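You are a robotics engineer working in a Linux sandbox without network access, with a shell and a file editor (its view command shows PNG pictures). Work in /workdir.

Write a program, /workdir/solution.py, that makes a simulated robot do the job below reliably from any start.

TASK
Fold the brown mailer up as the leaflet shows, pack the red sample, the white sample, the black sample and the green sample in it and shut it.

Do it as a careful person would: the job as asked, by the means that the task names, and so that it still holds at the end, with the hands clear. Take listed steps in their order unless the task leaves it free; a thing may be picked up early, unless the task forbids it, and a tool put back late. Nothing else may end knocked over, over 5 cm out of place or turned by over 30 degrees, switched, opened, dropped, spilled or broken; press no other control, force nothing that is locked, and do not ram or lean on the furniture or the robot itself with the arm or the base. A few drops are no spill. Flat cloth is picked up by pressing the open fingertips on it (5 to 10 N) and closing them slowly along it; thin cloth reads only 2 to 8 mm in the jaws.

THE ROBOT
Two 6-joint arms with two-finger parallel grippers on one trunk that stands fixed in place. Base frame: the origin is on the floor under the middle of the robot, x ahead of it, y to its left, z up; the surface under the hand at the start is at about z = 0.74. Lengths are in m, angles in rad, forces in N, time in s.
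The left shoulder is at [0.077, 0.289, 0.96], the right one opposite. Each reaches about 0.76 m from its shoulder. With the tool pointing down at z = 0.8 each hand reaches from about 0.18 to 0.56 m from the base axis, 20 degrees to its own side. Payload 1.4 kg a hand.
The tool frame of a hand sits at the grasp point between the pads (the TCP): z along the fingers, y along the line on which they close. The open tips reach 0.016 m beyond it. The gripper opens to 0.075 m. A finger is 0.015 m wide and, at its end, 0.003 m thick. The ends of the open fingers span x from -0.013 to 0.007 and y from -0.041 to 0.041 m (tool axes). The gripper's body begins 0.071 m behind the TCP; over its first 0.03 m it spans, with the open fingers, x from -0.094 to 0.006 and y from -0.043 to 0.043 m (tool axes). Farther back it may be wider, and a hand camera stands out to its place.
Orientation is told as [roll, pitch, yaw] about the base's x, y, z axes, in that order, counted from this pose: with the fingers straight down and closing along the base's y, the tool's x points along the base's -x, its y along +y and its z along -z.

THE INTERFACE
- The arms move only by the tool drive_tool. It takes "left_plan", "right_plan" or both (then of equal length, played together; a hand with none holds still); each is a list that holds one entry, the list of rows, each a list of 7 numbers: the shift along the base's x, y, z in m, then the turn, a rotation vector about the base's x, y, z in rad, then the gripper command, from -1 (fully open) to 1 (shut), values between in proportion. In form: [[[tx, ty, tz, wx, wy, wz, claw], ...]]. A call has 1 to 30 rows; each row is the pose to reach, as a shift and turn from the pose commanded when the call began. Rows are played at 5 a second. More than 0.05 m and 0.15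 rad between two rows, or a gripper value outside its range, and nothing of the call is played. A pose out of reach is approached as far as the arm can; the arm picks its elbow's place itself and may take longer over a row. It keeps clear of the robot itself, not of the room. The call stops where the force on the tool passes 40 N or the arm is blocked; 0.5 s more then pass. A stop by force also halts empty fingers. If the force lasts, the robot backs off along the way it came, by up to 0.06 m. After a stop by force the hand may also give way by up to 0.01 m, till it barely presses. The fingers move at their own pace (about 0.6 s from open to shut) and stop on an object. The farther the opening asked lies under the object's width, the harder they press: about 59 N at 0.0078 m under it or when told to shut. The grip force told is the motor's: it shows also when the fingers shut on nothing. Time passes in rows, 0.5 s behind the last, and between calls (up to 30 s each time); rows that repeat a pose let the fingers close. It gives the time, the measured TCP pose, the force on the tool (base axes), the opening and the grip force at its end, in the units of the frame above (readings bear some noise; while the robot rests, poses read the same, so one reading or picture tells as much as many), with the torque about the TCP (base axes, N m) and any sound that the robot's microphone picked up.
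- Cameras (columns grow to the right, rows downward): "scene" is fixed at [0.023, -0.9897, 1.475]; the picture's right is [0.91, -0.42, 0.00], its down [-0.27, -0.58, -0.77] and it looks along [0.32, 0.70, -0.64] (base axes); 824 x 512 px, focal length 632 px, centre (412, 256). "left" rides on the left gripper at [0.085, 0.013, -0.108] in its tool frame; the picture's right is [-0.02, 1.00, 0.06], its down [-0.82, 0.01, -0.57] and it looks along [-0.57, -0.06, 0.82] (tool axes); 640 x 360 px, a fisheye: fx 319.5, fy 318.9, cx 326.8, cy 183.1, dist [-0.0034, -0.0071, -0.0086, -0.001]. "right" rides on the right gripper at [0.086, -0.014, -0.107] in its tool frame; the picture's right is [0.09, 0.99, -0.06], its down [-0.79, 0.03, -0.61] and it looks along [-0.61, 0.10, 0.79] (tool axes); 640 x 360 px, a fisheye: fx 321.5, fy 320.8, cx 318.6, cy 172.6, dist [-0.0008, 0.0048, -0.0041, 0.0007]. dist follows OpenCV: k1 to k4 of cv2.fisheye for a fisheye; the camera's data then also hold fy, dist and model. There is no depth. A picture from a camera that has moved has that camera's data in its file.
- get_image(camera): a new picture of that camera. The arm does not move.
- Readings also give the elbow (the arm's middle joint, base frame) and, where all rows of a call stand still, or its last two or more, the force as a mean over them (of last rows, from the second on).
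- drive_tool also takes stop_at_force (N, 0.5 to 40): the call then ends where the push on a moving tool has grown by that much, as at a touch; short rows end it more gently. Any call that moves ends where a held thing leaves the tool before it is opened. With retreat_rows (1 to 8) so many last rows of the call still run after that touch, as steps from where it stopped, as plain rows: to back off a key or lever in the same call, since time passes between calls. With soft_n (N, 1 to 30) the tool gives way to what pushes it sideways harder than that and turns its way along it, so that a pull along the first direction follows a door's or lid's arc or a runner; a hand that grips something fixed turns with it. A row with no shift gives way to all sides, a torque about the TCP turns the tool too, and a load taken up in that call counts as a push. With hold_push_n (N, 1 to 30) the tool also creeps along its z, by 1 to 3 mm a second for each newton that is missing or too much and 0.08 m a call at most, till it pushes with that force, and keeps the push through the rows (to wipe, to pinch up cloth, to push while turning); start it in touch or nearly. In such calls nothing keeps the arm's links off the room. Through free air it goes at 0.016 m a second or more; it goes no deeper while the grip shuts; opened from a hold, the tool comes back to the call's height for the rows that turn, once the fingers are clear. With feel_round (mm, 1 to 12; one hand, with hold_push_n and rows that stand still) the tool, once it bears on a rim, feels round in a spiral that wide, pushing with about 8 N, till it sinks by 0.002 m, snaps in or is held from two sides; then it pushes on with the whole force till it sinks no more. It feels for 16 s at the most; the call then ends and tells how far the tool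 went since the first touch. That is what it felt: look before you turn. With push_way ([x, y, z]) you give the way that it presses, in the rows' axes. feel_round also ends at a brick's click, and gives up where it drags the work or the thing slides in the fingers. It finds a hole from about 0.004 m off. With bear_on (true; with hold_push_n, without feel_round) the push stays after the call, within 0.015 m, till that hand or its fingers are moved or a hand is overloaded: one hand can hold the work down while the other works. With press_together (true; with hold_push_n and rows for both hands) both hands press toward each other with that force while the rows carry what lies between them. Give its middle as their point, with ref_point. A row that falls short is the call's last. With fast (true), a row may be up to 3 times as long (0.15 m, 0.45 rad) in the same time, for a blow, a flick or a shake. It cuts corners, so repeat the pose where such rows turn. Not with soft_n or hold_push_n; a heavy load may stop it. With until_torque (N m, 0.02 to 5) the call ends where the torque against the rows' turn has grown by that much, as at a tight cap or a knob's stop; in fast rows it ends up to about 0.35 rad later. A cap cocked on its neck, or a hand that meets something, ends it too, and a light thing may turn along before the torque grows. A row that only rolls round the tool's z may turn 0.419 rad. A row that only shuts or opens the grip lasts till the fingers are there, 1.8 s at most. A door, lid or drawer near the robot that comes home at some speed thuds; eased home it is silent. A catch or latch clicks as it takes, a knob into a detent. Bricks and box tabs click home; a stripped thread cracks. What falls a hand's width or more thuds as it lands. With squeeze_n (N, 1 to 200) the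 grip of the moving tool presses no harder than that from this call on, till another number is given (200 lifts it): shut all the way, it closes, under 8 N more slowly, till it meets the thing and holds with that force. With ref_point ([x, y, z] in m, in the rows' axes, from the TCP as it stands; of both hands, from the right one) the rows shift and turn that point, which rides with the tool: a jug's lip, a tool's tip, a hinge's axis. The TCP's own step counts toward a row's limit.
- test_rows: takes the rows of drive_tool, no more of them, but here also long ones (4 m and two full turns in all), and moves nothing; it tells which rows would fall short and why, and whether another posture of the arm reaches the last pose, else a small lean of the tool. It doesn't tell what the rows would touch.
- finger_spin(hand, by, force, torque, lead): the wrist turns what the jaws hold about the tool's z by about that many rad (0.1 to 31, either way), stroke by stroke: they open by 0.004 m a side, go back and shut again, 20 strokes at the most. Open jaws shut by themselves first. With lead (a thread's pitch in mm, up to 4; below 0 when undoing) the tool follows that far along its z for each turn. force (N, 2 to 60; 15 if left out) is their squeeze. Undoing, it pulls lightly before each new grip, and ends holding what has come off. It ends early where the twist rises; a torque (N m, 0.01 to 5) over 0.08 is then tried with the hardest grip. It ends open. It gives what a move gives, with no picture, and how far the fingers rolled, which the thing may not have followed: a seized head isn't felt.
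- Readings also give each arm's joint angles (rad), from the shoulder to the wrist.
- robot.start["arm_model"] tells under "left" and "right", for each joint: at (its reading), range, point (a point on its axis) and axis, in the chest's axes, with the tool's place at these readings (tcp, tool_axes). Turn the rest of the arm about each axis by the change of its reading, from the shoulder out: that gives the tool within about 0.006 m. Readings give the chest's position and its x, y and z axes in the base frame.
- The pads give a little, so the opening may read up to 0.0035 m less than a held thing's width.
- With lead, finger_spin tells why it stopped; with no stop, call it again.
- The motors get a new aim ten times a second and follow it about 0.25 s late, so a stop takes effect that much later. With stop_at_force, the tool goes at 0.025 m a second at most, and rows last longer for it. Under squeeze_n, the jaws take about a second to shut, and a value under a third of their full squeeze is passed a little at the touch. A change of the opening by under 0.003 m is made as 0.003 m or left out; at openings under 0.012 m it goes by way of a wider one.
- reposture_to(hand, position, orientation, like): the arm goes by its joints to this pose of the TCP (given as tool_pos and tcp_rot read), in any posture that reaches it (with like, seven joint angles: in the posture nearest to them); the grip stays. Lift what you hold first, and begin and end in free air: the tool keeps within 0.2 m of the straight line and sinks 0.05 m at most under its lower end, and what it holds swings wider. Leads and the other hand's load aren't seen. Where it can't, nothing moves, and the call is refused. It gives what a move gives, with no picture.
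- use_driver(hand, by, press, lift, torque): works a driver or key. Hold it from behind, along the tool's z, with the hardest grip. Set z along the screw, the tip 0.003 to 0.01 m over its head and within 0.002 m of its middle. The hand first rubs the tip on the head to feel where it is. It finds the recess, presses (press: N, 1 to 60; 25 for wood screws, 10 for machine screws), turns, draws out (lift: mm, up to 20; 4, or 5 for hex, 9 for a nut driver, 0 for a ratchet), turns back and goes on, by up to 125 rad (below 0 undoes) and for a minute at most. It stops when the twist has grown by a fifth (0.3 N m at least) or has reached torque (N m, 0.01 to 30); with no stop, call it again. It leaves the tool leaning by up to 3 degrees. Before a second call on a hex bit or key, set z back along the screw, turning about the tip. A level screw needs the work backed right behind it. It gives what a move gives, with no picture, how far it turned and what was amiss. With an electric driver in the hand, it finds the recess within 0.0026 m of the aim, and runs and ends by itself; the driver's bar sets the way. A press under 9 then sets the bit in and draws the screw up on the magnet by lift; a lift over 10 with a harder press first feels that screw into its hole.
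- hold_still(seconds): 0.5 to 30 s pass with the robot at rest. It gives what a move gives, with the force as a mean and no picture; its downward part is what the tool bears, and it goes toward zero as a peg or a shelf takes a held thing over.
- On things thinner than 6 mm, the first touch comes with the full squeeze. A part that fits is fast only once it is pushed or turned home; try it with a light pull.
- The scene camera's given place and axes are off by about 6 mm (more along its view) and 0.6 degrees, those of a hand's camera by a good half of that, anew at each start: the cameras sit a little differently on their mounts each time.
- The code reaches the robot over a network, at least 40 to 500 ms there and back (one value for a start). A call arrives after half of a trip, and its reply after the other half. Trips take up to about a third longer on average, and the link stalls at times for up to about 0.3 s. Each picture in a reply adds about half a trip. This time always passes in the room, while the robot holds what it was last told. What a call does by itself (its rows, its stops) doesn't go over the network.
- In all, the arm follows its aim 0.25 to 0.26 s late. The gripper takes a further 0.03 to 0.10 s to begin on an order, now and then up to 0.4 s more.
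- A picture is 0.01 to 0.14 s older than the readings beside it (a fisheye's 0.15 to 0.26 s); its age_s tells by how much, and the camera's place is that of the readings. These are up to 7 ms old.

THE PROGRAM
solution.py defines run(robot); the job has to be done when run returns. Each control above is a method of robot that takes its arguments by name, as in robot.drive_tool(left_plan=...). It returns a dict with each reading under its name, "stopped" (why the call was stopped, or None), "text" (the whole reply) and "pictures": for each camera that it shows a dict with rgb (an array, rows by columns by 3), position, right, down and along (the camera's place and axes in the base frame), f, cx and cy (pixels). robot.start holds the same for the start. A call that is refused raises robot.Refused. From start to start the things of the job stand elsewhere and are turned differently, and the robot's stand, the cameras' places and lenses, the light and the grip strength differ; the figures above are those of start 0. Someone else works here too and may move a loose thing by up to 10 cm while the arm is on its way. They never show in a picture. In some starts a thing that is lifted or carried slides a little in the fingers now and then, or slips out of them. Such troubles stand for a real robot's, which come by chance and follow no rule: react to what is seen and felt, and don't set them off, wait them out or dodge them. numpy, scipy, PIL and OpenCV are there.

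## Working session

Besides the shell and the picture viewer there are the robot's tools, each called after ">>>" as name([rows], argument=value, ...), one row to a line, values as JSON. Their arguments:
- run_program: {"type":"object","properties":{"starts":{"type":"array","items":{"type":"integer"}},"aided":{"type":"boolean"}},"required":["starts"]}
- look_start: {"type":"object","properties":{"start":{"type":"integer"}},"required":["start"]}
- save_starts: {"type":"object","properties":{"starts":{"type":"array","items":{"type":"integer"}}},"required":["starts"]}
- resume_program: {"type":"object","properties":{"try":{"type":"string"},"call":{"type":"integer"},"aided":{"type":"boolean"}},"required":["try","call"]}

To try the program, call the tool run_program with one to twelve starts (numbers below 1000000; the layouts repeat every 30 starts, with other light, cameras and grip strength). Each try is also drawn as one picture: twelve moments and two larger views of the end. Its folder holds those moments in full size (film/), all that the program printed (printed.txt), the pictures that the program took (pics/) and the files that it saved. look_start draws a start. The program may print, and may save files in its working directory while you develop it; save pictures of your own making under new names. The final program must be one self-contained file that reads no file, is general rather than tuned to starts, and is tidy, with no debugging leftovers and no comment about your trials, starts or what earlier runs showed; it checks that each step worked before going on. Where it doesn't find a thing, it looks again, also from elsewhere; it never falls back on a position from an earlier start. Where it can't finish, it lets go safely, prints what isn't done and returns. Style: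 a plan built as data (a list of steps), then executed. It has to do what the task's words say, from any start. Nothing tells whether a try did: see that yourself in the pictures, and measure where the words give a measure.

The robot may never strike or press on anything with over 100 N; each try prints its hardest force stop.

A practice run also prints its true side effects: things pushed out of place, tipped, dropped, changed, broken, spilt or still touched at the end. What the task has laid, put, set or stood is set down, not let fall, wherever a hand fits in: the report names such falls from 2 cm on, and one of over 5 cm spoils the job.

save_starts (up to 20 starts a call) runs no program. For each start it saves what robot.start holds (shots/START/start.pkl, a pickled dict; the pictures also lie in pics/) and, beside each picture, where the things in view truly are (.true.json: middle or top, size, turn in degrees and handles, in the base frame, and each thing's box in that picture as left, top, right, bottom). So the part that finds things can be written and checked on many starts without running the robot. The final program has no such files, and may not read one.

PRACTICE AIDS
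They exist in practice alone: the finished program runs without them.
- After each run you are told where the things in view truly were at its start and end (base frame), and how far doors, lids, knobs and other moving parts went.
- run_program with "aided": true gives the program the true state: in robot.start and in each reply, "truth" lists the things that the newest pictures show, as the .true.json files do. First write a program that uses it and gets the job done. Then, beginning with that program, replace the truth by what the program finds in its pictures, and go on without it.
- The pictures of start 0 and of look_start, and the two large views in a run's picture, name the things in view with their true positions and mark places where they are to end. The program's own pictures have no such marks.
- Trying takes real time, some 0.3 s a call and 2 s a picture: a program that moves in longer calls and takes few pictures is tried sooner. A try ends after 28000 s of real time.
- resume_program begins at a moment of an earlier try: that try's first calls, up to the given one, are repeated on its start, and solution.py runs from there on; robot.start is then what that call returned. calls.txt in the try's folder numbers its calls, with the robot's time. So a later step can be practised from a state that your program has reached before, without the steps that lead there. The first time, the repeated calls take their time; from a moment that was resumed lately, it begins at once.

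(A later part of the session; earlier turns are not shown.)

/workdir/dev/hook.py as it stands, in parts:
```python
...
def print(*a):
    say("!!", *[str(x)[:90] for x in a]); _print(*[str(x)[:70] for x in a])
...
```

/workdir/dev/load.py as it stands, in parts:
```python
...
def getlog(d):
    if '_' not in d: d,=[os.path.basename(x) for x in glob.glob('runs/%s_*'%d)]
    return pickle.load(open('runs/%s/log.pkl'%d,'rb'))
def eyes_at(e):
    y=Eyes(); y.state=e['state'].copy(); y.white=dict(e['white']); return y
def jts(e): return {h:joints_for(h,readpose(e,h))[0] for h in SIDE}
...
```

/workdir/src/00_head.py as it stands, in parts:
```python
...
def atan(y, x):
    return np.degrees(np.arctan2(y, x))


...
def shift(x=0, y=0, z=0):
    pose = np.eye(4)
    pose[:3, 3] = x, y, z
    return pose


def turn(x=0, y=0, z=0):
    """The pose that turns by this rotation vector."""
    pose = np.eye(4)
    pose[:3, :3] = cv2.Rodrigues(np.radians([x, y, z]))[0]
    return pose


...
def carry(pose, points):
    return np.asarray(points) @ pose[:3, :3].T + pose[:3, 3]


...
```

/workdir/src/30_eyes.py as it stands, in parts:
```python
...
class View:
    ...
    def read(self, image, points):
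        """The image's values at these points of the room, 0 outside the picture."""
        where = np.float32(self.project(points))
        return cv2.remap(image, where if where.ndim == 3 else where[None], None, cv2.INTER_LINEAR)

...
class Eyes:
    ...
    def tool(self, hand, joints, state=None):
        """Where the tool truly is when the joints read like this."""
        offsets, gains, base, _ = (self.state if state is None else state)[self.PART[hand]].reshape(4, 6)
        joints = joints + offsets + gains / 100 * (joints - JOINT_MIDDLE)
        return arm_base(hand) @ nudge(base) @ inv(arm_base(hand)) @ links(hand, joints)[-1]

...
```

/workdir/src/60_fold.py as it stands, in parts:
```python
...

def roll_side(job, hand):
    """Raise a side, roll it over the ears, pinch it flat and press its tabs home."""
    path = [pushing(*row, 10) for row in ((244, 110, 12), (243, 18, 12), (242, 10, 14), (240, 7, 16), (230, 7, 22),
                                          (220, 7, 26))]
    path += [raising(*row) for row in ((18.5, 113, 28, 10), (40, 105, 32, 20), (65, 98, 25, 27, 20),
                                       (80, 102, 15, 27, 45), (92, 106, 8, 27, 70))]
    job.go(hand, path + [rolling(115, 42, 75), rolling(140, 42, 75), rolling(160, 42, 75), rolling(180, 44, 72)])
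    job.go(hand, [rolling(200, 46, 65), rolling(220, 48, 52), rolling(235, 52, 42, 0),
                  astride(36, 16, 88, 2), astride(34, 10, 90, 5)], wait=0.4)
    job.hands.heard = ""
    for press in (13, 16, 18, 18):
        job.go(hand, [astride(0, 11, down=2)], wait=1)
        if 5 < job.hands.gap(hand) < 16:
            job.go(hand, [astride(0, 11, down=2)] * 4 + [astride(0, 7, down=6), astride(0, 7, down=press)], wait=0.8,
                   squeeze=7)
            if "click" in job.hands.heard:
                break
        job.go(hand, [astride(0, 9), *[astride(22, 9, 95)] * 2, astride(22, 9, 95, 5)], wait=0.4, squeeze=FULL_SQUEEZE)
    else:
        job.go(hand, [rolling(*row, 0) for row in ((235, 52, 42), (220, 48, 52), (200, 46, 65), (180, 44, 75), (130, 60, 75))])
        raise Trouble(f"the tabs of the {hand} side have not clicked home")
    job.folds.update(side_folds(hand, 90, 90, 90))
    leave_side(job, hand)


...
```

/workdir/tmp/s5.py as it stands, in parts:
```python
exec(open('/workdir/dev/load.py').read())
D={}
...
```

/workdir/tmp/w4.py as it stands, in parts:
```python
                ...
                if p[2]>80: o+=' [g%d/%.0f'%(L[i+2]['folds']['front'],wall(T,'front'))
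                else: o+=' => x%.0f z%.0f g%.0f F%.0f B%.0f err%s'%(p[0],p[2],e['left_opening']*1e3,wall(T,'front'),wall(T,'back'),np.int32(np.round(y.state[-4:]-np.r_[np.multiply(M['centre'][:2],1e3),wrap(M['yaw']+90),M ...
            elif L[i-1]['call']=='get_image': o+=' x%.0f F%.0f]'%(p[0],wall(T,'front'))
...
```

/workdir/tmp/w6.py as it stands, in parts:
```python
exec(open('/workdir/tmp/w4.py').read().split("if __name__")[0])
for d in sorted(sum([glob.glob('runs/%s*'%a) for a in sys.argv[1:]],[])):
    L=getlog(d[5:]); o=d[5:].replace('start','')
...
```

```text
truly, parts that move: brown mailer right lid wing turns from 90 (shut) to 0 (open) degrees: 0 at the start, 0 to 172 on the way, 92.6 at the end; brown mailer right front ear turns from 90 (shut) to 0 (open) degrees: -0 at the start, -0 to 91 on the way, 89.6 at the end; brown mailer right back ear turns from 90 (shut) to 0 (open) degrees: 0 at the start, 0 to 90.5 on the way, 89.5 at the end; brown mailer right outer wall turns from 90 (shut) to 0 (open) degrees: -0 at the start, -0 to 90.4 on the way, 89.6 at the end; brown mailer right wall top turns from 90 (shut) to 0 (open) degrees: 0 at the start, -0.1 to 98.1 on the way, 84.8 at the end; brown mailer right inner wall turns from 90 (shut) to 0 (open) degrees: -0 at the start, -0 to 108.2 on the way, 94.5 at the end; brown mailer front wall turns from 90 (shut) to 0 (open) degrees: 0 at the start, 0 to 92.1 on the way, 89.2 at the end; brown mailer lid turns from 90 (shut) to 0 (open) degrees: 0 at the start, -0.8 to 91 on the way, 91 at the end
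pack the white sample: the white sample is not in the fingers
The mailer is folded, packed and shut.

start 103: the program ran to its end; ended at 671 s after 333 calls; force stops 0; side effects: none; picture: runs/090_start103/film.png
truly, at the start (base frame, m): brown mailer middle [0.447, -0.005, 0.736], turned -65.0 degrees; red sample middle [0.551, 0.313, 0.744], turned -170.0 degrees; brown mailer inside top [0.451, -0.003, 0.738], turned -65.0 degrees; white sample middle [0.372, 0.326, 0.744], turned 93.0 degrees; black sample middle [0.528, -0.313, 0.744], turned 147.0 degrees; green sample middle [0.433, -0.364, 0.744], turned 55.0 degrees; brown mailer front wall middle [0.361, -0.044, 0.736], turned to 0.0 degrees (shut 90.0, open 0.0); brown mailer right front ear middle [0.415, -0.161, 0.736], turned to -0.0 degrees (shut 90.0, open 0.0); brown mailer left front ear middle [0.308, 0.073, 0.736], turned to -0.0 degrees (shut 90.0, open 0.0); brown mailer right outer wall middle [0.503, -0.127, 0.736], turned to 0.0 degrees (shut 90.0, open 0.0); brown mailer left outer wall middle [0.391, 0.118, 0.736], turned to 0.0 degrees (shut 90.0, open 0.0); brown mailer left wall top middle [0.377, 0.15, 0.736], turned to 0.0 degrees (shut 90.0, open 0.0); brown mailer right wall top middle [0.518, -0.159, 0.736], turned to 0.0 degrees (shut 90.0, open 0.0); brown mailer left inner wall middle [0.363, 0.181, 0.736], turned to 0.0 degrees (shut 90.0, open 0.0); brown mailer right inner wall middle [0.532, -0.19, 0.736], turned to 0.0 degrees (shut 90.0, open 0.0); brown mailer back wall middle [0.534, 0.035, 0.736], turned to -0.0 degrees (shut 90.0, open 0.0)
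truly, at the end (base frame, m): brown mailer left wall top middle [0.38, 0.094, 0.8], turned to 81.9 degrees (shut 90.0, open 0.0); brown mailer right wall top middle [0.382, -0.106, 0.8], turned to 80.6 degrees (shut 90.0, open 0.0); brown mailer right lid wing middle [0.382, -0.097, 0.774], turned to 91.4 degrees (shut 90.0, open 0.0); brown mailer left lid wing middle [0.38, 0.085, 0.774], turned to 91.5 degrees (shut 90.0, open 0.0); brown mailer right inner wall middle [0.382, -0.102, 0.77], turned to 98.7 degrees (shut 90.0, open 0.0); brown mailer right outer wall middle [0.382, -0.109, 0.768], turned to 89.6 degrees (shut 90.0, open 0.0); brown mailer left inner wall middle [0.38, 0.091, 0.769], turned to 97.3 degrees (shut 90.0, open 0.0); brown mailer left outer wall middle [0.38, 0.098, 0.768], turned to 89.6 degrees (shut 90.0, open 0.0); brown mailer lid middle [0.381, -0.006, 0.797], turned to 90.9 degrees (shut 90.0, open 0.0); brown mailer front wall middle [0.316, -0.006, 0.768], turned to 89.2 degrees (shut 90.0, open 0.0); brown mailer tuck flap middle [0.319, -0.006, 0.767], turned to 88.7 degrees (shut 90.0, open 0.0); brown mailer back wall middle [0.444, -0.005, 0.768], turned to 91.2 degrees (shut 90.0, open 0.0); white spirit bottle middle [0.354, 0.516, 0.858], turned 0.0 degrees
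truly, parts that move: brown mailer front wall turns from 90 (shut) to 0 (open) degrees: 0 at the start, 0 to 90.8 on the way, 89.2 at the end; brown mailer right front ear turns from 90 (shut) to 0 (open) degrees: -0 at the start, -0 to 90.3 on the way, 89.6 at the end; brown mailer left front ear turns from 90 (shut) to 0 (open) degrees: -0 at the start, -0 to 94.4 on the way, 89.6 at the end; brown mailer right outer wall turns from 90 (shut) to 0 (open) degrees: 0 at the start, 0 to 90.4 on the way, 89.6 at the end; brown mailer left outer wall turns from 90 (shut) to 0 (open) degrees: 0 at the start, 0 to 90.4 on the way, 89.6 at the end; brown mailer left wall top turns from 90 (shut) to 0 (open) degrees: 0 at the start, 0 to 97.7 on the way, 81.9 at the end; brown mailer right wall top turns from 90 (shut) to 0 (open) degrees: 0 at the start, 0 to 91.6 on the way, 80.6 at the end; brown mailer left inner wall turns from 90 (shut) to 0 (open) degrees: 0 at the start, 0 to 109.2 on the way, 97.3 at the end
The mailer is folded, packed and shut.

start 104: the program ran to its end; ended at 853 s after 372 calls; force stops 0; side effects: none; picture: runs/090_start104/film.png
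truly, at the start (base frame, m): brown mailer middle [0.29, 0.071, 0.739], turned -95.0 degrees; red sample middle [0.384, 0.421, 0.746], turned -54.0 degrees; brown mailer inside top [0.294, 0.071, 0.74], turned -95.0 degrees; white sample middle [0.257, -0.21, 0.746], turned -96.0 degrees; black sample middle [0.365, -0.186, 0.746], turned -16.0 degrees; green sample middle [0.433, 0.299, 0.746], turned -67.0 degrees; brown mailer right outer wall middle [0.277, -0.063, 0.739], turned to 0.0 degrees (shut 90.0, open 0.0); brown mailer right wall top middle [0.274, -0.098, 0.739], turned to 0.0 degrees (shut 90.0, open 0.0); brown mailer right inner wall middle [0.271, -0.132, 0.739], turned to 0.0 degrees (shut 90.0, open 0.0); brown mailer right front ear middle [0.184, -0.048, 0.739], turned to -0.0 degrees (shut 90.0, open 0.0); brown mailer right back ear middle [0.372, -0.066, 0.739], turned to 0.0 degrees (shut 90.0, open 0.0); brown mailer left outer wall middle [0.302, 0.206, 0.739], turned to 0.0 degrees (shut 90.0, open 0.0); brown mailer left wall top middle [0.305, 0.24, 0.739], turned to 0.0 degrees (shut 90.0, open 0.0); brown mailer left back ear middle [0.395, 0.191, 0.739], turned to 0.0 degrees (shut 90.0, open 0.0); brown mailer left inner wall middle [0.308, 0.275, 0.739], turned to 0.0 degrees (shut 90.0, open 0.0); brown mailer front wall middle [0.195, 0.08, 0.739], turned to 0.0 degrees (shut 90.0, open 0.0)
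truly, at the end (base frame, m): brown mailer left wall top middle [0.379, 0.108, 0.802], turned to 84.0 degrees (shut 90.0, open 0.0); brown mailer right wall top middle [0.372, -0.092, 0.803], turned to 79.5 degrees (shut 90.0, open 0.0); brown mailer left lid wing middle [0.378, 0.099, 0.776], turned to 92.0 degrees (shut 90.0, open 0.0); brown mailer right lid wing middle [0.372, -0.084, 0.776], turned to 91.7 degrees (shut 90.0, open 0.0); brown mailer left outer wall middle [0.379, 0.111, 0.771], turned to 89.6 degrees (shut 90.0, open 0.0); brown mailer left inner wall middle [0.379, 0.104, 0.772], turned to 95.3 degrees (shut 90.0, open 0.0); brown mailer right inner wall middle [0.372, -0.089, 0.772], turned to 99.8 degrees (shut 90.0, open 0.0); brown mailer right outer wall middle [0.372, -0.096, 0.771], turned to 89.7 degrees (shut 90.0, open 0.0); brown mailer lid middle [0.376, 0.008, 0.8], turned to 91.0 degrees (shut 90.0, open 0.0); brown mailer front wall middle [0.311, 0.01, 0.77], turned to 89.2 degrees (shut 90.0, open 0.0); brown mailer tuck flap middle [0.314, 0.01, 0.769], turned to 88.6 degrees (shut 90.0, open 0.0); brown mailer back wall middle [0.439, 0.006, 0.771], turned to 91.1 degrees (shut 90.0, open 0.0); leaflet middle [0.592, -0.38, 0.87], turned -97.0 degrees
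truly, parts that move: brown mailer right outer wall turns from 90 (shut) to 0 (open) degrees: 0 at the start, 0 to 90.4 on the way, 89.7 at the end; brown mailer right wall top turns from 90 (shut) to 0 (open) degrees: 0 at the start, -0.1 to 79.9 on the way, 79.5 at the end; brown mailer right inner wall turns from 90 (shut) to 0 (open) degrees: 0 at the start, 0 to 110.5 on the way, 99.8 at the end; brown mailer right front ear turns from 90 (shut) to 0 (open) degrees: -0 at the start, -0 to 90.7 on the way, 89.6 at the end; brown mailer right back ear turns from 90 (shut) to 0 (open) degrees: 0 at the start, 0 to 90.5 on the way, 89.6 at the end; brown mailer left outer wall turns from 90 (shut) to 0 (open) degrees: 0 at the start, 0 to 90.4 on the way, 89.6 at the end; brown mailer left wall top turns from 90 (shut) to 0 (open) degrees: 0 at the start, 0 to 98.2 on the way, 84 at the end; brown mailer left back ear turns from 90 (shut) to 0 (open) degrees: 0 at the start, 0 to 91 on the way, 89.6 at the end
The mailer is folded, packed and shut.

start 105: the program ran to its end; ended at 476 s after 205 calls; force stops 0; side effects: none; picture: runs/090_start105/film.png
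truly, at the start (base frame, m): brown mailer middle [0.282, -0.006, 0.75], turned -98.0 degrees; red sample middle [0.395, -0.234, 0.757], turned 172.0 degrees; brown mailer inside top [0.286, -0.006, 0.751], turned -98.0 degrees; white sample middle [0.403, -0.384, 0.757], turned -145.0 degrees; black sample middle [0.498, 0.257, 0.757], turned -149.0 degrees; green sample middle [0.252, 0.331, 0.757], turned 80.0 degrees; brown mailer left outer wall middle [0.301, 0.128, 0.75], turned to 0.0 degrees (shut 90.0, open 0.0); brown mailer left wall top middle [0.305, 0.163, 0.75], turned to 0.0 degrees (shut 90.0, open 0.0); brown mailer left inner wall middle [0.31, 0.197, 0.75], turned to 0.0 degrees (shut 90.0, open 0.0); brown mailer left back ear middle [0.393, 0.109, 0.75], turned to 0.0 degrees (shut 90.0, open 0.0); brown mailer right wall top middle [0.26, -0.174, 0.75], turned to 0.0 degrees (shut 90.0, open 0.0); brown mailer right outer wall middle [0.264, -0.139, 0.75], turned to 0.0 degrees (shut 90.0, open 0.0); brown mailer right inner wall middle [0.255, -0.208, 0.75], turned to 0.0 degrees (shut 90.0, open 0.0); brown mailer right back ear middle [0.358, -0.146, 0.75], turned to 0.0 degrees (shut 90.0, open 0.0); brown mailer left front ear middle [0.206, 0.134, 0.75], turned to -0.0 degrees (shut 90.0, open 0.0); brown mailer back wall middle [0.377, -0.019, 0.75], turned to -0.0 degrees (shut 90.0, open 0.0)
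truly, at the end (base frame, m): brown mailer middle [0.376, -0.006, 0.75], turned -88.0 degrees; red sample middle [0.279, -0.375, 0.757], turned 91.0 degrees; brown mailer inside top [0.38, -0.006, 0.751], turned -88.0 degrees; white sample middle [0.403, -0.384, 0.757], turned -145.0 degrees; black sample middle [0.498, 0.257, 0.757], turned -149.0 degrees; green sample middle [0.252, 0.331, 0.757], turned 80.0 degrees; brown mailer right wall top middle [0.382, -0.149, 0.802], turned to 34.8 degrees (shut 90.0, open 0.0); brown mailer left inner wall middle [0.368, 0.195, 0.765], turned to 6.8 degrees (shut 90.0, open 0.0); brown mailer right inner wall middle [0.381, -0.122, 0.819], turned to 67.8 degrees (shut 90.0, open 0.0); brown mailer right front ear middle [0.32, -0.109, 0.791], turned to 87.9 degrees (shut 90.0, open 0.0); brown mailer left front ear middle [0.311, 0.094, 0.791], turned to 84.0 degrees (shut 90.0, open 0.0); brown mailer left wall top middle [0.369, 0.164, 0.751], turned to 16.3 degrees (shut 90.0, open 0.0); brown mailer right outer wall middle [0.381, -0.129, 0.774], turned to 50.5 degrees (shut 90.0, open 0.0); brown mailer left outer wall middle [0.37, 0.129, 0.75], turned to 0.5 degrees (shut 90.0, open 0.0); glue bottle middle [0.274, 0.528, 0.836], turned 30.0 degrees; brown mailer left back ear middle [0.437, 0.098, 0.791], turned to 86.9 degrees (shut 90.0, open 0.0)
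truly, parts that move: brown mailer left outer wall turns from 90 (shut) to 0 (open) degrees: 0 at the start, 0 to 1.6 on the way, 0.5 at the end; brown mailer left wall top turns from 90 (shut) to 0 (open) degrees: 0 at the start, 0 to 39.7 on the way, 16.3 at the end; brown mailer left inner wall turns from 90 (shut) to 0 (open) degrees: 0 at the start, 0 to 22.6 on the way, 6.8 at the end; brown mailer left back ear turns from 90 (shut) to 0 (open) degrees: 0 at the start, 0 to 96.3 on the way, 86.9 at the end; brown mailer right wall top turns from 90 (shut) to 0 (open) degrees: 0 at the start, 0 to 66 on the way, 34.8 at the end; brown mailer right outer wall turns from 90 (shut) to 0 (open) degrees: 0 at the start, 0 to 90.4 on the way, 50.5 at the end; brown mailer right inner wall turns from 90 (shut) to 0 (open) degrees: 0 at the start, 0 to 121.8 on the way, 67.8 at the end; brown mailer right back ear turns from 90 (shut) to 0 (open) degrees: 0 at the start, 0 to 90.4 on the way, 87.9 at the end
stand the walls up and lock the right side: the tabs of the right side
stand the walls up and lock the right side: the right side has sprung 
stand the walls up and lock the right side: the right side has sprung 
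stand the walls up and lock the right side: the right side has sprung 
stand the walls up and lock the right side: the right side has sprung 
stand the walls up and lock the right side: the right side has sprung 
Not done: stand the walls up and lock the right side; lock the left side; set th

start 106: the program ran to its end; ended at 821 s after 354 calls; force stops 0; side effects: none; picture: runs/090_start106/film.png
truly, at the start (base frame, m): brown mailer middle [0.371, 0.135, 0.747], turned -84.0 degrees; red sample middle [0.417, 0.43, 0.754], turned 26.0 degrees; brown mailer inside top [0.375, 0.135, 0.748], turned -84.0 degrees; white sample middle [0.504, -0.138, 0.754], turned -66.0 degrees; black sample middle [0.584, 0.416, 0.754], turned -100.0 degrees; green sample middle [0.381, -0.239, 0.754], turned 178.0 degrees; brown mailer right front ear middle [0.291, -0.003, 0.747], turned to -0.0 degrees (shut 90.0, open 0.0); brown mailer left front ear middle [0.264, 0.253, 0.747], turned to -0.0 degrees (shut 90.0, open 0.0); brown mailer left outer wall middle [0.357, 0.269, 0.747], turned to 0.0 degrees (shut 90.0, open 0.0); brown mailer left wall top middle [0.353, 0.304, 0.747], turned to 0.0 degrees (shut 90.0, open 0.0); brown mailer right wall top middle [0.389, -0.034, 0.747], turned to 0.0 degrees (shut 90.0, open 0.0); brown mailer right inner wall middle [0.393, -0.068, 0.747], turned to 0.0 degrees (shut 90.0, open 0.0); brown mailer right outer wall middle [0.385, 0.001, 0.747], turned to 0.0 degrees (shut 90.0, open 0.0); brown mailer left inner wall middle [0.349, 0.338, 0.747], turned to 0.0 degrees (shut 90.0, open 0.0); brown mailer front wall middle [0.276, 0.125, 0.747], turned to 0.0 degrees (shut 90.0, open 0.0);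 brown mailer left back ear middle [0.451, 0.273, 0.747], turned to 0.0 degrees (shut 90.0, open 0.0)
truly, at the end (base frame, m): brown mailer left wall top middle [0.385, 0.123, 0.81], turned to 82.0 degrees (shut 90.0, open 0.0); brown mailer right wall top middle [0.386, -0.078, 0.81], turned to 82.5 degrees (shut 90.0, open 0.0); brown mailer left lid wing middle [0.385, 0.114, 0.784], turned to 92.1 degrees (shut 90.0, open 0.0); brown mailer right lid wing middle [0.386, -0.069, 0.784], turned to 91.7 degrees (shut 90.0, open 0.0); brown mailer left inner wall middle [0.385, 0.119, 0.78], turned to 97.3 degrees (shut 90.0, open 0.0); brown mailer left outer wall middle [0.385, 0.126, 0.779], turned to 89.6 degrees (shut 90.0, open 0.0); brown mailer right inner wall middle [0.386, -0.074, 0.78], turned to 96.8 degrees (shut 90.0, open 0.0); brown mailer right outer wall middle [0.386, -0.081, 0.779], turned to 89.6 degrees (shut 90.0, open 0.0); brown mailer lid middle [0.386, 0.023, 0.808], turned to 90.9 degrees (shut 90.0, open 0.0); brown mailer front wall middle [0.321, 0.022, 0.778], turned to 89.2 degrees (shut 90.0, open 0.0); brown mailer tuck flap middle [0.324, 0.022, 0.777], turned to 88.7 degrees (shut 90.0, open 0.0); brown mailer back wall middle [0.449, 0.023, 0.779], turned to 91.2 degrees (shut 90.0, open 0.0); glue bottle middle [0.383, -0.425, 0.833], turned -26.0 degrees; white spirit bottle middle [0.547, -0.373, 0.869], turned 167.0 degrees
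truly, parts that move: brown mailer right front ear turns from 90 (shut) to 0 (open) degrees: -0 at the start, -0 to 90.6 on the way, 89.6 at the end; brown mailer left front ear turns from 90 (shut) to 0 (open) degrees: -0 at the start, -0 to 91.9 on the way, 89.6 at the end; brown mailer left outer wall turns from 90 (shut) to 0 (open) degrees: 0 at the start, 0 to 90.4 on the way, 89.6 at the end; brown mailer left wall top turns from 90 (shut) to 0 (open) degrees: 0 at the start, 0 to 97.7 on the way, 82 at the end; brown mailer right wall top turns from 90 (shut) to 0 (open) degrees: 0 at the start, -0.1 to 93.2 on the way, 82.5 at the end; brown mailer right inner wall turns from 90 (shut) to 0 (open) degrees: 0 at the start, 0 to 110.6 on the way, 96.8 at the end; brown mailer right outer wall turns from 90 (shut) to 0 (open) degrees: 0 at the start, 0 to 90.4 on the way, 89.6 at the end; brown mailer left inner wall turns from 90 (shut) to 0 (open) degrees: 0 at the start, 0 to 111.2 on the way, 97.3 at the end
The mailer is folded, packed and shut.

start 107: the program ran to its end; ended at 758 s after 373 calls; force stops 0; side effects: none; picture: runs/090_start107/film.png
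truly, at the start (base frame, m): brown mailer middle [0.441, -0.012, 0.734], turned -63.0 degrees; red sample middle [0.422, 0.407, 0.742], turned 148.0 degrees; brown mailer inside top [0.444, -0.01, 0.736], turned -63.0 degrees; white sample middle [0.416, -0.38, 0.742], turned -139.0 degrees; black sample middle [0.603, -0.263, 0.742], turned 141.0 degrees; green sample middle [0.517, 0.302, 0.742], turned -174.0 degrees; brown mailer left inner wall middle [0.348, 0.17, 0.734], turned to 0.0 degrees (shut 90.0, open 0.0); brown mailer left wall top middle [0.363, 0.14, 0.734], turned to 0.0 degrees (shut 90.0, open 0.0); brown mailer left outer wall middle [0.379, 0.109, 0.734], turned to 0.0 degrees (shut 90.0, open 0.0); brown mailer left back ear middle [0.466, 0.146, 0.734], turned to 0.0 degrees (shut 90.0, open 0.0); brown mailer left front ear middle [0.298, 0.06, 0.734], turned to -0.0 degrees (shut 90.0, open 0.0); brown mailer front wall middle [0.356, -0.055, 0.734], turned to 0.0 degrees (shut 90.0, open 0.0); brown mailer right front ear middle [0.415, -0.169, 0.734], turned to -0.0 degrees (shut 90.0, open 0.0); brown mailer left lid wing middle [0.558, 0.178, 0.734], turned to 0.0 degrees (shut 90.0, open 0.0); brown mailer right outer wall middle [0.502, -0.132, 0.734], turned to 0.0 degrees (shut 90.0, open 0.0); brown mailer back wall middle [0.526, 0.032, 0.734], turned to -0.0 degrees (shut 90.0, open 0.0)
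truly, at the end (base frame, m): brown mailer right wall top middle [0.385, -0.1, 0.798], turned to 82.3 degrees (shut 90.0, open 0.0); brown mailer left wall top middle [0.387, 0.101, 0.798], turned to 85.0 degrees (shut 90.0, open 0.0); brown mailer right lid wing middle [0.385, -0.091, 0.772], turned to 91.3 degrees (shut 90.0, open 0.0); brown mailer left lid wing middle [0.387, 0.092, 0.772], turned to 91.3 degrees (shut 90.0, open 0.0); brown mailer right inner wall middle [0.385, -0.096, 0.767], turned to 96.9 degrees (shut 90.0, open 0.0); brown mailer right outer wall middle [0.385, -0.103, 0.766], turned to 89.6 degrees (shut 90.0, open 0.0); brown mailer left outer wall middle [0.387, 0.104, 0.766], turned to 89.6 degrees (shut 90.0, open 0.0); brown mailer left inner wall middle [0.387, 0.097, 0.767], turned to 94.3 degrees (shut 90.0, open 0.0); brown mailer lid middle [0.386, 0.001, 0.795], turned to 90.9 degrees (shut 90.0, open 0.0); brown mailer front wall middle [0.322, 0.001, 0.766], turned to 89.2 degrees (shut 90.0, open 0.0); brown mailer tuck flap middle [0.325, 0.001, 0.765], turned to 88.7 degrees (shut 90.0, open 0.0); brown mailer back wall middle [0.449, 0.0, 0.766], turned to 91.2 degrees (shut 90.0, open 0.0)
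truly, parts that move: brown mailer left inner wall turns from 90 (shut) to 0 (open) degrees: 0 at the start, 0 to 109.8 on the way, 94.3 at the end; brown mailer left wall top turns from 90 (shut) to 0 (open) degrees: 0 at the start, 0 to 98.4 on the way, 85 at the end; brown mailer left outer wall turns from 90 (shut) to 0 (open) degrees: 0 at the start, 0 to 90.4 on the way, 89.6 at the end; brown mailer left back ear turns from 90 (shut) to 0 (open) degrees: 0 at the start, 0 to 92.7 on the way, 89.6 at the end; brown mailer left front ear turns from 90 (shut) to 0 (open) degrees: -0 at the start, -0 to 95.5 on the way, 89.6 at the end; brown mailer front wall turns from 90 (shut) to 0 (open) degrees: 0 at the start, 0 to 92.1 on the way, 89.2 at the end; brown mailer right front ear turns from 90 (shut) to 0 (open) degrees: -0 at the start, -0 to 90.8 on the way, 89.6 at the end; brown mailer left lid wing turns from 90 (shut) to 0 (open) degrees: 0 at the start, 0 to 172 on the way, 91.3 at the end
pack the black sample: the black sample is not where it was seen
pack the black sample: the black sample is not where it was seen
The mailer is folded, packed and shut.

start 108: the program ran to its end; ended at 899 s after 369 calls; force stops 0; side effects: none; picture: runs/090_start108/film.png
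truly, at the start (base frame, m): brown mailer middle [0.39, -0.097, 0.732], turned -93.0 degrees; red sample middle [0.475, 0.283, 0.739], turned 169.0 degrees; brown mailer inside top [0.394, -0.097, 0.733], turned -93.0 degrees; white sample middle [0.335, 0.281, 0.739], turned 132.0 degrees; black sample middle [0.475, -0.36, 0.739], turned 141.0 degrees; green sample middle [0.384, -0.38, 0.739], turned -158.0 degrees; brown mailer left front ear middle [0.302, 0.036, 0.732], turned to -0.0 degrees (shut 90.0, open 0.0); brown mailer left wall top middle [0.398, 0.073, 0.732], turned to 0.0 degrees (shut 90.0, open 0.0); brown mailer left outer wall middle [0.397, 0.038, 0.732], turned to 0.0 degrees (shut 90.0, open 0.0); brown mailer left inner wall middle [0.4, 0.107, 0.732], turned to 0.0 degrees (shut 90.0, open 0.0); brown mailer left back ear middle [0.49, 0.027, 0.732], turned to 0.0 degrees (shut 90.0, open 0.0); brown mailer front wall middle [0.295, -0.092, 0.732], turned to 0.0 degrees (shut 90.0, open 0.0); brown mailer back wall middle [0.486, -0.101, 0.732], turned to -0.0 degrees (shut 90.0, open 0.0); brown mailer left lid wing middle [0.586, 0.01, 0.732], turned to 0.0 degrees (shut 90.0, open 0.0); wood stain tin middle [0.448, -0.637, 0.789], turned 3.0 degrees; brown mailer right front ear middle [0.29, -0.221, 0.732], turned to -0.0 degrees (shut 90.0, open 0.0)
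truly, at the end (base frame, m): brown mailer right wall top middle [0.381, -0.102, 0.795], turned to 83.6 degrees (shut 90.0, open 0.0); brown mailer left wall top middle [0.385, 0.098, 0.795], turned to 83.4 degrees (shut 90.0, open 0.0); brown mailer right lid wing middle [0.381, -0.093, 0.769], turned to 92.5 degrees (shut 90.0, open 0.0); brown mailer left lid wing middle [0.385, 0.089, 0.769], turned to 92.6 degrees (shut 90.0, open 0.0); brown mailer right outer wall middle [0.381, -0.105, 0.764], turned to 89.6 degrees (shut 90.0, open 0.0); brown mailer right inner wall middle [0.381, -0.098, 0.765], turned to 95.8 degrees (shut 90.0, open 0.0); brown mailer left outer wall middle [0.385, 0.102, 0.764], turned to 89.6 degrees (shut 90.0, open 0.0); brown mailer left inner wall middle [0.385, 0.094, 0.765], turned to 95.9 degrees (shut 90.0, open 0.0); brown mailer lid middle [0.383, -0.002, 0.793], turned to 90.9 degrees (shut 90.0, open 0.0); brown mailer front wall middle [0.319, -0.001, 0.763], turned to 89.2 degrees (shut 90.0, open 0.0); brown mailer tuck flap middle [0.322, -0.001, 0.762], turned to 88.7 degrees (shut 90.0, open 0.0); brown mailer back wall middle [0.446, -0.003, 0.764], turned to 91.2 degrees (shut 90.0, open 0.0); glue bottle middle [0.375, 0.443, 0.818], turned -132.0 degrees; white spirit bottle middle [0.678, 0.359, 0.854], turned -37.0 degrees
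truly, parts that move: brown mailer left front ear turns from 90 (shut) to 0 (open) degrees: -0 at the start, -0 to 94.6 on the way, 89.6 at the end; brown mailer left wall top turns from 90 (shut) to 0 (open) degrees: 0 at the start, -0.2 to 98 on the way, 83.4 at the end; brown mailer left outer wall turns from 90 (shut) to 0 (open) degrees: 0 at the start, 0 to 90.4 on the way, 89.6 at the end; brown mailer left inner wall turns from 90 (shut) to 0 (open) degrees: 0 at the start, 0 to 109.6 on the way, 95.9 at the end; brown mailer left back ear turns from 90 (shut) to 0 (open) degrees: 0 at the start, 0 to 90.6 on the way, 89.6 at the end; brown mailer front wall turns from 90 (shut) to 0 (open) degrees: 0 at the start, 0 to 92.1 on the way, 89.2 at the end; brown mailer back wall turns from 90 (shut) to 0 (open) degrees: -0 at the start, -0 to 91.8 on the way, 91.2 at the end; brown mailer left lid wing turns from 90 (shut) to 0 (open) degrees: 0 at the start, -0.1 to 172 on the way, 92.6 at the end
pack the black sample: the black sample is not in the fingers
The mailer is folded, packed and shut.

start 109: the program ran to its end; ended at 496 s after 244 calls; force stops 0; side effects: none; picture: runs/090_start109/film.png
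truly, at the start (base frame, m): brown mailer middle [0.429, -0.001, 0.748], turned 113.0 degrees; red sample middle [0.403, -0.381, 0.755], turned 12.0 degrees; brown mailer inside top [0.425, -0.003, 0.749], turned 113.0 degrees; white sample middle [0.63, 0.14, 0.755], turned 139.0 degrees; black sample middle [0.37, 0.282, 0.755], turned 146.0 degrees; green sample middle [0.347, -0.462, 0.755], turned 26.0 degrees; brown mailer left back ear middle [0.393, -0.157, 0.748], turned to 0.0 degrees (shut 90.0, open 0.0); brown mailer left lid wing middle [0.299, -0.183, 0.748], turned to 0.0 degrees (shut 90.0, open 0.0); brown mailer right back ear middle [0.291, 0.079, 0.748], turned to 0.0 degrees (shut 90.0, open 0.0); brown mailer right lid wing middle [0.208, 0.029, 0.748], turned to 0.0 degrees (shut 90.0, open 0.0); brown mailer left outer wall middle [0.482, -0.125, 0.748], turned to 0.0 degrees (shut 90.0, open 0.0); brown mailer left wall top middle [0.496, -0.157, 0.748], turned to 0.0 degrees (shut 90.0, open 0.0); brown mailer lid middle [0.255, -0.076, 0.748], turned to -0.0 degrees (shut 90.0, open 0.0); brown mailer back wall middle [0.341, -0.039, 0.748], turned to -0.0 degrees (shut 90.0, open 0.0); brown mailer left inner wall middle [0.51, -0.189, 0.748], turned to 0.0 degrees (shut 90.0, open 0.0); brown mailer right outer wall middle [0.375, 0.123, 0.748], turned to 0.0 degrees (shut 90.0, open 0.0)
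truly, at the end (base frame, m): brown mailer middle [0.389, -0.001, 0.748], turned -92.0 degrees; red sample middle [0.403, -0.381, 0.755], turned 12.0 degrees; brown mailer inside top [0.393, -0.001, 0.749], turned -92.0 degrees; white sample middle [0.513, 0.33, 0.755], turned 140.0 degrees; black sample middle [0.43, 0.389, 0.755], turned 146.0 degrees; green sample middle [0.347, -0.462, 0.755], turned 26.0 degrees; brown mailer right wall top middle [0.384, -0.144, 0.8], turned to 33.0 degrees (shut 90.0, open 0.0); brown mailer right inner wall middle [0.385, -0.117, 0.818], turned to 69.1 degrees (shut 90.0, open 0.0); brown mailer left inner wall middle [0.397, 0.201, 0.762], turned to 6.7 degrees (shut 90.0, open 0.0); brown mailer right front ear middle [0.325, -0.099, 0.789], turned to 88.7 degrees (shut 90.0, open 0.0); brown mailer left front ear middle [0.332, 0.101, 0.789], turned to 89.9 degrees (shut 90.0, open 0.0); brown mailer right outer wall middle [0.385, -0.124, 0.772], turned to 51.0 degrees (shut 90.0, open 0.0); brown mailer left wall top middle [0.395, 0.169, 0.749], turned to 15.2 degrees (shut 90.0, open 0.0); brown mailer left outer wall middle [0.394, 0.134, 0.748], turned to 0.5 degrees (shut 90.0, open 0.0); brown mailer right back ear middle [0.451, -0.104, 0.789], turned to 87.6 degrees (shut 90.0, open 0.0); brown mailer left back ear middle [0.458, 0.098, 0.789], turned to 87.6 degrees (shut 90.0, open 0.0)
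truly, parts that move: brown mailer left back ear turns from 90 (shut) to 0 (open) degrees: 0 at the start, 0 to 92.8 on the way, 87.6 at the end; brown mailer left lid wing turns from 90 (shut) to 0 (open) degrees: 0 at the start, 0 to 0.1 on the way, 0.1 at the end; brown mailer right back ear turns from 90 (shut) to 0 (open) degrees: 0 at the start, 0 to 93.7 on the way, 87.6 at the end; brown mailer right lid wing turns from 90 (shut) to 0 (open) degrees: 0 at the start, 0 to 0.1 on the way, 0.1 at the end; brown mailer left outer wall turns from 90 (shut) to 0 (open) degrees: 0 at the start, 0 to 0.8 on the way, 0.5 at the end; brown mailer left wall top turns from 90 (shut) to 0 (open) degrees: 0 at the start, 0 to 38.7 on the way, 15.2 at the end; brown mailer lid turns from 90 (shut) to 0 (open) degrees: -0 at the start, -0.8 to -0 on the way, -0.8 at the end; brown mailer back wall turns from 90 (shut) to 0 (open) degrees: -0 at the start, -0 to 89 on the way, 44.3 at the end
stand the walls up and lock the right side: the tabs of the right side
stand the walls up and lock the right side: the right side has sprung 
stand the walls up and lock the right side: the right side has sprung 
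stand the walls up and lock the right side: the right side has sprung 
stand the walls up and lock the right side: the right side has sprung 
stand the walls up and lock the right side: the right side has sprung 
Not done: stand the walls up and lock the right side; lock the left side; set th

start 110: the program ran to its end; ended at 742 s after 341 calls; force stops 0; side effects: none; picture: runs/090_start110/film.png
truly, at the start (base frame, m): brown mailer middle [0.36, -0.091, 0.732], turned -94.0 degrees; red sample middle [0.654, 0.041, 0.739], turned 7.0 degrees; brown mailer inside top [0.364, -0.092, 0.733], turned -94.0 degrees; white sample middle [0.482, -0.351, 0.739], turned -74.0 degrees; black sample middle [0.443, -0.503, 0.739], turned 165.0 degrees; green sample middle [0.549, 0.252, 0.739], turned -143.0 degrees; brown mailer right wall top middle [0.349, -0.261, 0.732], turned to 0.0 degrees (shut 90.0, open 0.0); brown mailer right outer wall middle [0.351, -0.226, 0.732], turned to 0.0 degrees (shut 90.0, open 0.0); brown mailer right inner wall middle [0.347, -0.295, 0.732], turned to 0.0 degrees (shut 90.0, open 0.0); brown mailer right front ear middle [0.258, -0.214, 0.732], turned to -0.0 degrees (shut 90.0, open 0.0); brown mailer right back ear middle [0.446, -0.226, 0.732], turned to 0.0 degrees (shut 90.0, open 0.0); brown mailer front wall middle [0.265, -0.085, 0.732], turned to 0.0 degrees (shut 90.0, open 0.0); brown mailer back wall middle [0.456, -0.097, 0.732], turned to -0.0 degrees (shut 90.0, open 0.0); brown mailer right lid wing middle [0.543, -0.219, 0.732], turned to 0.0 degrees (shut 90.0, open 0.0); brown mailer lid middle [0.549, -0.103, 0.732], turned to -0.0 degrees (shut 90.0, open 0.0); brown mailer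 left front ear middle [0.274, 0.043, 0.732], turned to -0.0 degrees (shut 90.0, open 0.0)
truly, at the end (base frame, m): brown mailer left wall top middle [0.383, 0.097, 0.795], turned to 84.4 degrees (shut 90.0, open 0.0); brown mailer right wall top middle [0.382, -0.103, 0.795], turned to 83.0 degrees (shut 90.0, open 0.0); brown mailer left lid wing middle [0.382, 0.088, 0.769], turned to 91.8 degrees (shut 90.0, open 0.0); brown mailer right lid wing middle [0.382, -0.094, 0.769], turned to 91.5 degrees (shut 90.0, open 0.0); brown mailer left outer wall middle [0.383, 0.101, 0.763], turned to 89.6 degrees (shut 90.0, open 0.0); brown mailer left inner wall middle [0.383, 0.094, 0.764], turned to 94.9 degrees (shut 90.0, open 0.0); brown mailer right outer wall middle [0.382, -0.106, 0.763], turned to 89.6 degrees (shut 90.0, open 0.0); brown mailer right inner wall middle [0.382, -0.099, 0.764], turned to 96.3 degrees (shut 90.0, open 0.0); brown mailer lid middle [0.383, -0.003, 0.792], turned to 90.9 degrees (shut 90.0, open 0.0); brown mailer front wall middle [0.318, -0.003, 0.763], turned to 89.2 degrees (shut 90.0, open 0.0); brown mailer tuck flap middle [0.321, -0.003, 0.762], turned to 88.7 degrees (shut 90.0, open 0.0); brown mailer back wall middle [0.446, -0.003, 0.763], turned to 91.2 degrees (shut 90.0, open 0.0)
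truly, parts that move: brown mailer right wall top turns from 90 (shut) to 0 (open) degrees: 0 at the start, 0 to 98.6 on the way, 83 at the end; brown mailer right outer wall turns from 90 (shut) to 0 (open) degrees: 0 at the start, 0 to 90.4 on the way, 89.6 at the end; brown mailer right inner wall turns from 90 (shut) to 0 (open) degrees: 0 at the start, 0 to 110.3 on the way, 96.3 at the end; brown mailer right front ear turns from 90 (shut) to 0 (open) degrees: -0 at the start, -0 to 90.8 on the way, 89.6 at the end; brown mailer right back ear turns from 90 (shut) to 0 (open) degrees: 0 at the start, 0 to 90.4 on the way, 89.6 at the end; brown mailer front wall turns from 90 (shut) to 0 (open) degrees: 0 at the start, 0 to 92.1 on the way, 89.2 at the end; brown mailer back wall turns from 90 (shut) to 0 (open) degrees: -0 at the start, -0.1 to 92.1 on the way, 91.2 at the end; brown mailer right lid wing turns from 90 (shut) to 0 (open) degrees: 0 at the start, 0 to 172 on the way, 91.5 at the end
pack the white sample: the white sample is not in the fingers
The mailer is folded, packed and shut.

start 111: the program ran to its end; ended at 496 s after 239 calls; force stops 0; side effects: none; picture: runs/090_start111/film.png
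truly, at the start (base frame, m): brown mailer middle [0.388, 0.018, 0.742], turned -107.0 degrees; red sample middle [0.43, 0.331, 0.749], turned -162.0 degrees; brown mailer inside top [0.392, 0.017, 0.743], turned -107.0 degrees; white sample middle [0.278, -0.354, 0.749], turned -44.0 degrees; black sample middle [0.31, -0.26, 0.749], turned 48.0 degrees; green sample middle [0.304, 0.377, 0.749], turned 18.0 degrees; brown mailer left front ear middle [0.337, 0.169, 0.742], turned to -0.0 degrees (shut 90.0, open 0.0); brown mailer left outer wall middle [0.429, 0.147, 0.742], turned to 0.0 degrees (shut 90.0, open 0.0); brown mailer left wall top middle [0.439, 0.18, 0.742], turned to 0.0 degrees (shut 90.0, open 0.0); brown mailer left inner wall middle [0.449, 0.213, 0.742], turned to 0.0 degrees (shut 90.0, open 0.0); brown mailer right wall top middle [0.337, -0.144, 0.742], turned to 0.0 degrees (shut 90.0, open 0.0); brown mailer right outer wall middle [0.348, -0.11, 0.742], turned to 0.0 degrees (shut 90.0, open 0.0); brown mailer right inner wall middle [0.327, -0.176, 0.742], turned to 0.0 degrees (shut 90.0, open 0.0); brown mailer front wall middle [0.297, 0.047, 0.742], turned to 0.0 degrees (shut 90.0, open 0.0); brown mailer right front ear middle [0.26, -0.076, 0.742], turned to -0.0 degrees (shut 90.0, open 0.0); brown mailer right back ear middle [0.44, -0.133, 0.742], turned to 0.0 degrees (shut 90.0, open 0.0)
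truly, at the end (base frame, m): brown mailer middle [0.377, 0.026, 0.742], turned -89.0 degrees; red sample middle [0.494, 0.344, 0.749], turned -163.0 degrees; brown mailer inside top [0.381, 0.026, 0.743], turned -89.0 degrees; white sample middle [0.278, -0.354, 0.749], turned -44.0 degrees; black sample middle [0.369, -0.356, 0.749], turned 48.0 degrees; green sample middle [0.304, 0.377, 0.749], turned 18.0 degrees; brown mailer left front ear middle [0.314, 0.126, 0.784], turned to 90.0 degrees (shut 90.0, open 0.0); brown mailer left inner wall middle [0.375, 0.228, 0.757], turned to 7.1 degrees (shut 90.0, open 0.0); brown mailer left wall top middle [0.376, 0.196, 0.744], turned to 15.7 degrees (shut 90.0, open 0.0); brown mailer right wall top middle [0.379, -0.117, 0.794], turned to 35.4 degrees (shut 90.0, open 0.0); brown mailer right inner wall middle [0.378, -0.089, 0.812], turned to 66.8 degrees (shut 90.0, open 0.0); brown mailer left outer wall middle [0.376, 0.161, 0.742], turned to 0.6 degrees (shut 90.0, open 0.0); brown mailer right front ear middle [0.316, -0.075, 0.784], turned to 87.7 degrees (shut 90.0, open 0.0); brown mailer right outer wall middle [0.379, -0.097, 0.767], turned to 50.9 degrees (shut 90.0, open 0.0); brown mailer left back ear middle [0.44, 0.129, 0.784], turned to 85.6 degrees (shut 90.0, open 0.0); brown mailer front wall middle [0.293, 0.026, 0.766], turned to 48.9 degrees (shut 90.0, open 0.0)
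truly, parts that move: brown mailer left front ear turns from 90 (shut) to 0 (open) degrees: -0 at the start, -0 to 91.4 on the way, 90 at the end; brown mailer left outer wall turns from 90 (shut) to 0 (open) degrees: 0 at the start, 0 to 0.8 on the way, 0.6 at the end; brown mailer left wall top turns from 90 (shut) to 0 (open) degrees: 0 at the start, 0 to 39.2 on the way, 15.7 at the end; brown mailer left inner wall turns from 90 (shut) to 0 (open) degrees: 0 at the start, 0 to 23.9 on the way, 7.1 at the end; brown mailer right wall top turns from 90 (shut) to 0 (open) degrees: 0 at the start, 0 to 66.6 on the way, 35.4 at the end; brown mailer right outer wall turns from 90 (shut) to 0 (open) degrees: 0 at the start, 0 to 90.4 on the way, 50.9 at the end; brown mailer right inner wall turns from 90 (shut) to 0 (open) degrees: 0 at the start, 0 to 115.5 on the way, 66.8 at the end; brown mailer front wall turns from 90 (shut) to 0 (open) degrees: 0 at the start, 0 to 83 on the way, 48.9 at the end
fold the right back ear: stopped in row 10 (right hand): the arm was b
stand the walls up and lock the right side: the tabs of the right side
stand the walls up and lock the right side: the right side has sprung 
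stand the walls up and lock the right side: the right side has sprung 
stand the walls up and lock the right side: the right side has sprung 
stand the walls up and lock the right side: the right side has sprung 
stand the walls up and lock the right side: the right side has sprung 
Not done: stand the walls up and lock the right side; lock the left side; set th
```

```bash
cd /workdir && cat > tmp/w7.py <<'EOF'
import sys; A_=sys.argv[1:]
exec(open('/workdir/dev/load.py').read())
for d in sorted(sum([glob.glob('runs/%s*'%a) for a in A_],[])):
    L=getlog(d[5:]); TT={}; o=d[5:].replace('start',''); k=0
    for i,e in enumerate(L):
        for t in e.get('truth',[]): TT[t['name']]=t
        g=lambda n:TT['brown mailer '+n]['now']
        if e.get('where')=='roll_side' and L[i-1].get('where')=='look' and e['folds']['right outer']<80:
            y=eyes_at(e); M=TT['brown mailer']; M=shift(*np.multiply(M['centre'],1e3))@turn(z=M['yaw']+90)
            for x in L[i-5:i-1]:
                P=inv(M)@y.tool('left',jts(x)['left']); o+=' [x%.0f z%.0f r%.1f g%.0f]'%(*carry(P,(-16,0,-3.3))[::2],atan(P[2,1],abs(P[0,1])),x['left_opening']*1e3)
            o+=' F%.1f B%.1f O%.0f'%(g('front wall'),g('back wall'),g('right outer wall'))
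        if e.get('where')=='roll_side': k+=1
        if 'click' in e.get('text',''): o+=' click@%d'%k; k=0
    print(o)
EOF
python tmp/w7.py 090; grep -h "stopped\|gauge\|fit \|spy" runs/090*/out.txt | cut -c1-110
```

```text
090_100 [x-0 z59 r-0.8 g66] [x0 z57 r-0.4 g56] [x0 z57 r-0.4 g55] [x2 z59 r-1.1 g60] F90.3 B88.6 O90 click@4 click@4
090_101 [x2 z62 r-1.6 g66] [x-0 z60 r-0.1 g54] [x-1 z60 r0.2 g54] [x1 z62 r-0.9 g60] F90.0 B87.7 O90 click@5 click@6
090_102 [x1 z61 r-0.8 g66] [x0 z58 r0.1 g54] [x0 z58 r0.2 g54] [x2 z60 r-0.1 g61] F88.9 B87.8 O90 click@5 click@6
090_103 [x-2 z65 r-2.3 g66] [x1 z64 r-2.0 g54] [x1 z64 r-1.6 g54] [x1 z65 r-1.5 g60] F88.0 B84.3 O90 click@4 click@4
090_104 [x7 z62 r-1.9 g66] [x7 z60 r-1.9 g54] [x7 z60 r-2.0 g54] [x9 z62 r-2.7 g61] F82.9 B84.9 O90 click@9 click@6
090_105 [x3 z64 r-2.3 g66] [x4 z61 r-2.2 g54] [x4 z61 r-2.0 g53] [x8 z64 r-3.0 g61] F79.9 B82.0 O90
090_106 [x6 z61 r-1.4 g65] [x5 z60 r-1.2 g53] [x5 z60 r-1.4 g53] [x8 z61 r-2.4 g60] F84.4 B86.1 O90 click@5 click@9
090_107 [x-2 z62 r-0.8 g66] [x-5 z60 r0.6 g55] [x-6 z60 r1.0 g54] [x-5 z61 r0.9 g60] F88.8 B89.2 O90 click@4 click@4
090_108 [x1 z62 r-1.0 g66] [x-3 z60 r0.3 g55] [x-3 z60 r0.6 g54] [x-2 z62 r0.5 g61] F88.4 B88.6 O90 click@4 click@4
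090_109 [x7 z62 r-1.9 g66] [x8 z60 r-2.5 g53] [x9 z60 r-2.8 g53] [x13 z61 r-4.1 g61] F80.8 B81.4 O91
090_110 [x1 z63 r-1.7 g66] [x-1 z61 r-0.5 g55] [x-1 z61 r-0.1 g54] [x-0 z63 r-0.1 g60] F89.0 B89.1 O90 click@8 click@6
090_111 [x8 z63 r-2.0 g66] [x12 z61 r-3.3 g54] [x12 z61 r-3.4 g54] [x17 z63 r-5.0 g60] F81.4 B82.5 O90
   gauge left top 26 true 16.7
   gauge right top 22 true 15.2
   gauge left top 24 true 16.3
   gauge right top 22 true 15.9
   spy white False None true [ 459. -235.   84.  753.]
   fit 0.06 [361.1 167.3 -49.7]
   fit 0.15 [341.3 131.2 -16. ]
   gauge left top 24 true 17.7
   gauge right top 22 true 15.3
   fit 0.10 [397.   -1.5   0.5]
   gauge right top 26 true 16.8
   gauge front 90 true 82.9
   gauge right top 28 true 16.9
   gauge front 90 true 79.9
   gauge back 90 true 82.0
   gauge left top 26 true 15.8
   gauge right front ear 96 true 89.9
   gauge right top 26 true 16.4
   gauge left top 28 true 15.9
   gauge right top 22 true 15.8
   spy black True [ 367.1 -269.6   91. ] true [ 350. -296.   91.  742.]
   gauge left top 24 true 17.1
   gauge right back ear 96 true 89.8
   fit 0.16 [403.8  58.2 -71.2]
   fit 0.09 [395.1  42.9 -43.1]
   gauge left back ear 96 true 89.7
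   gauge front 90 true 80.8
   gauge back 90 true 81.4
   gauge left front ear 96 true 89.9
   #117 stopped in row 10 (right hand): the arm was blocked; the commanded pose is now t
!! fold the right back ear: stopped in row 10 (right hand): the arm was blocked; the commande
   gauge front 90 true 81.4
   gauge back 90 true 82.5
```

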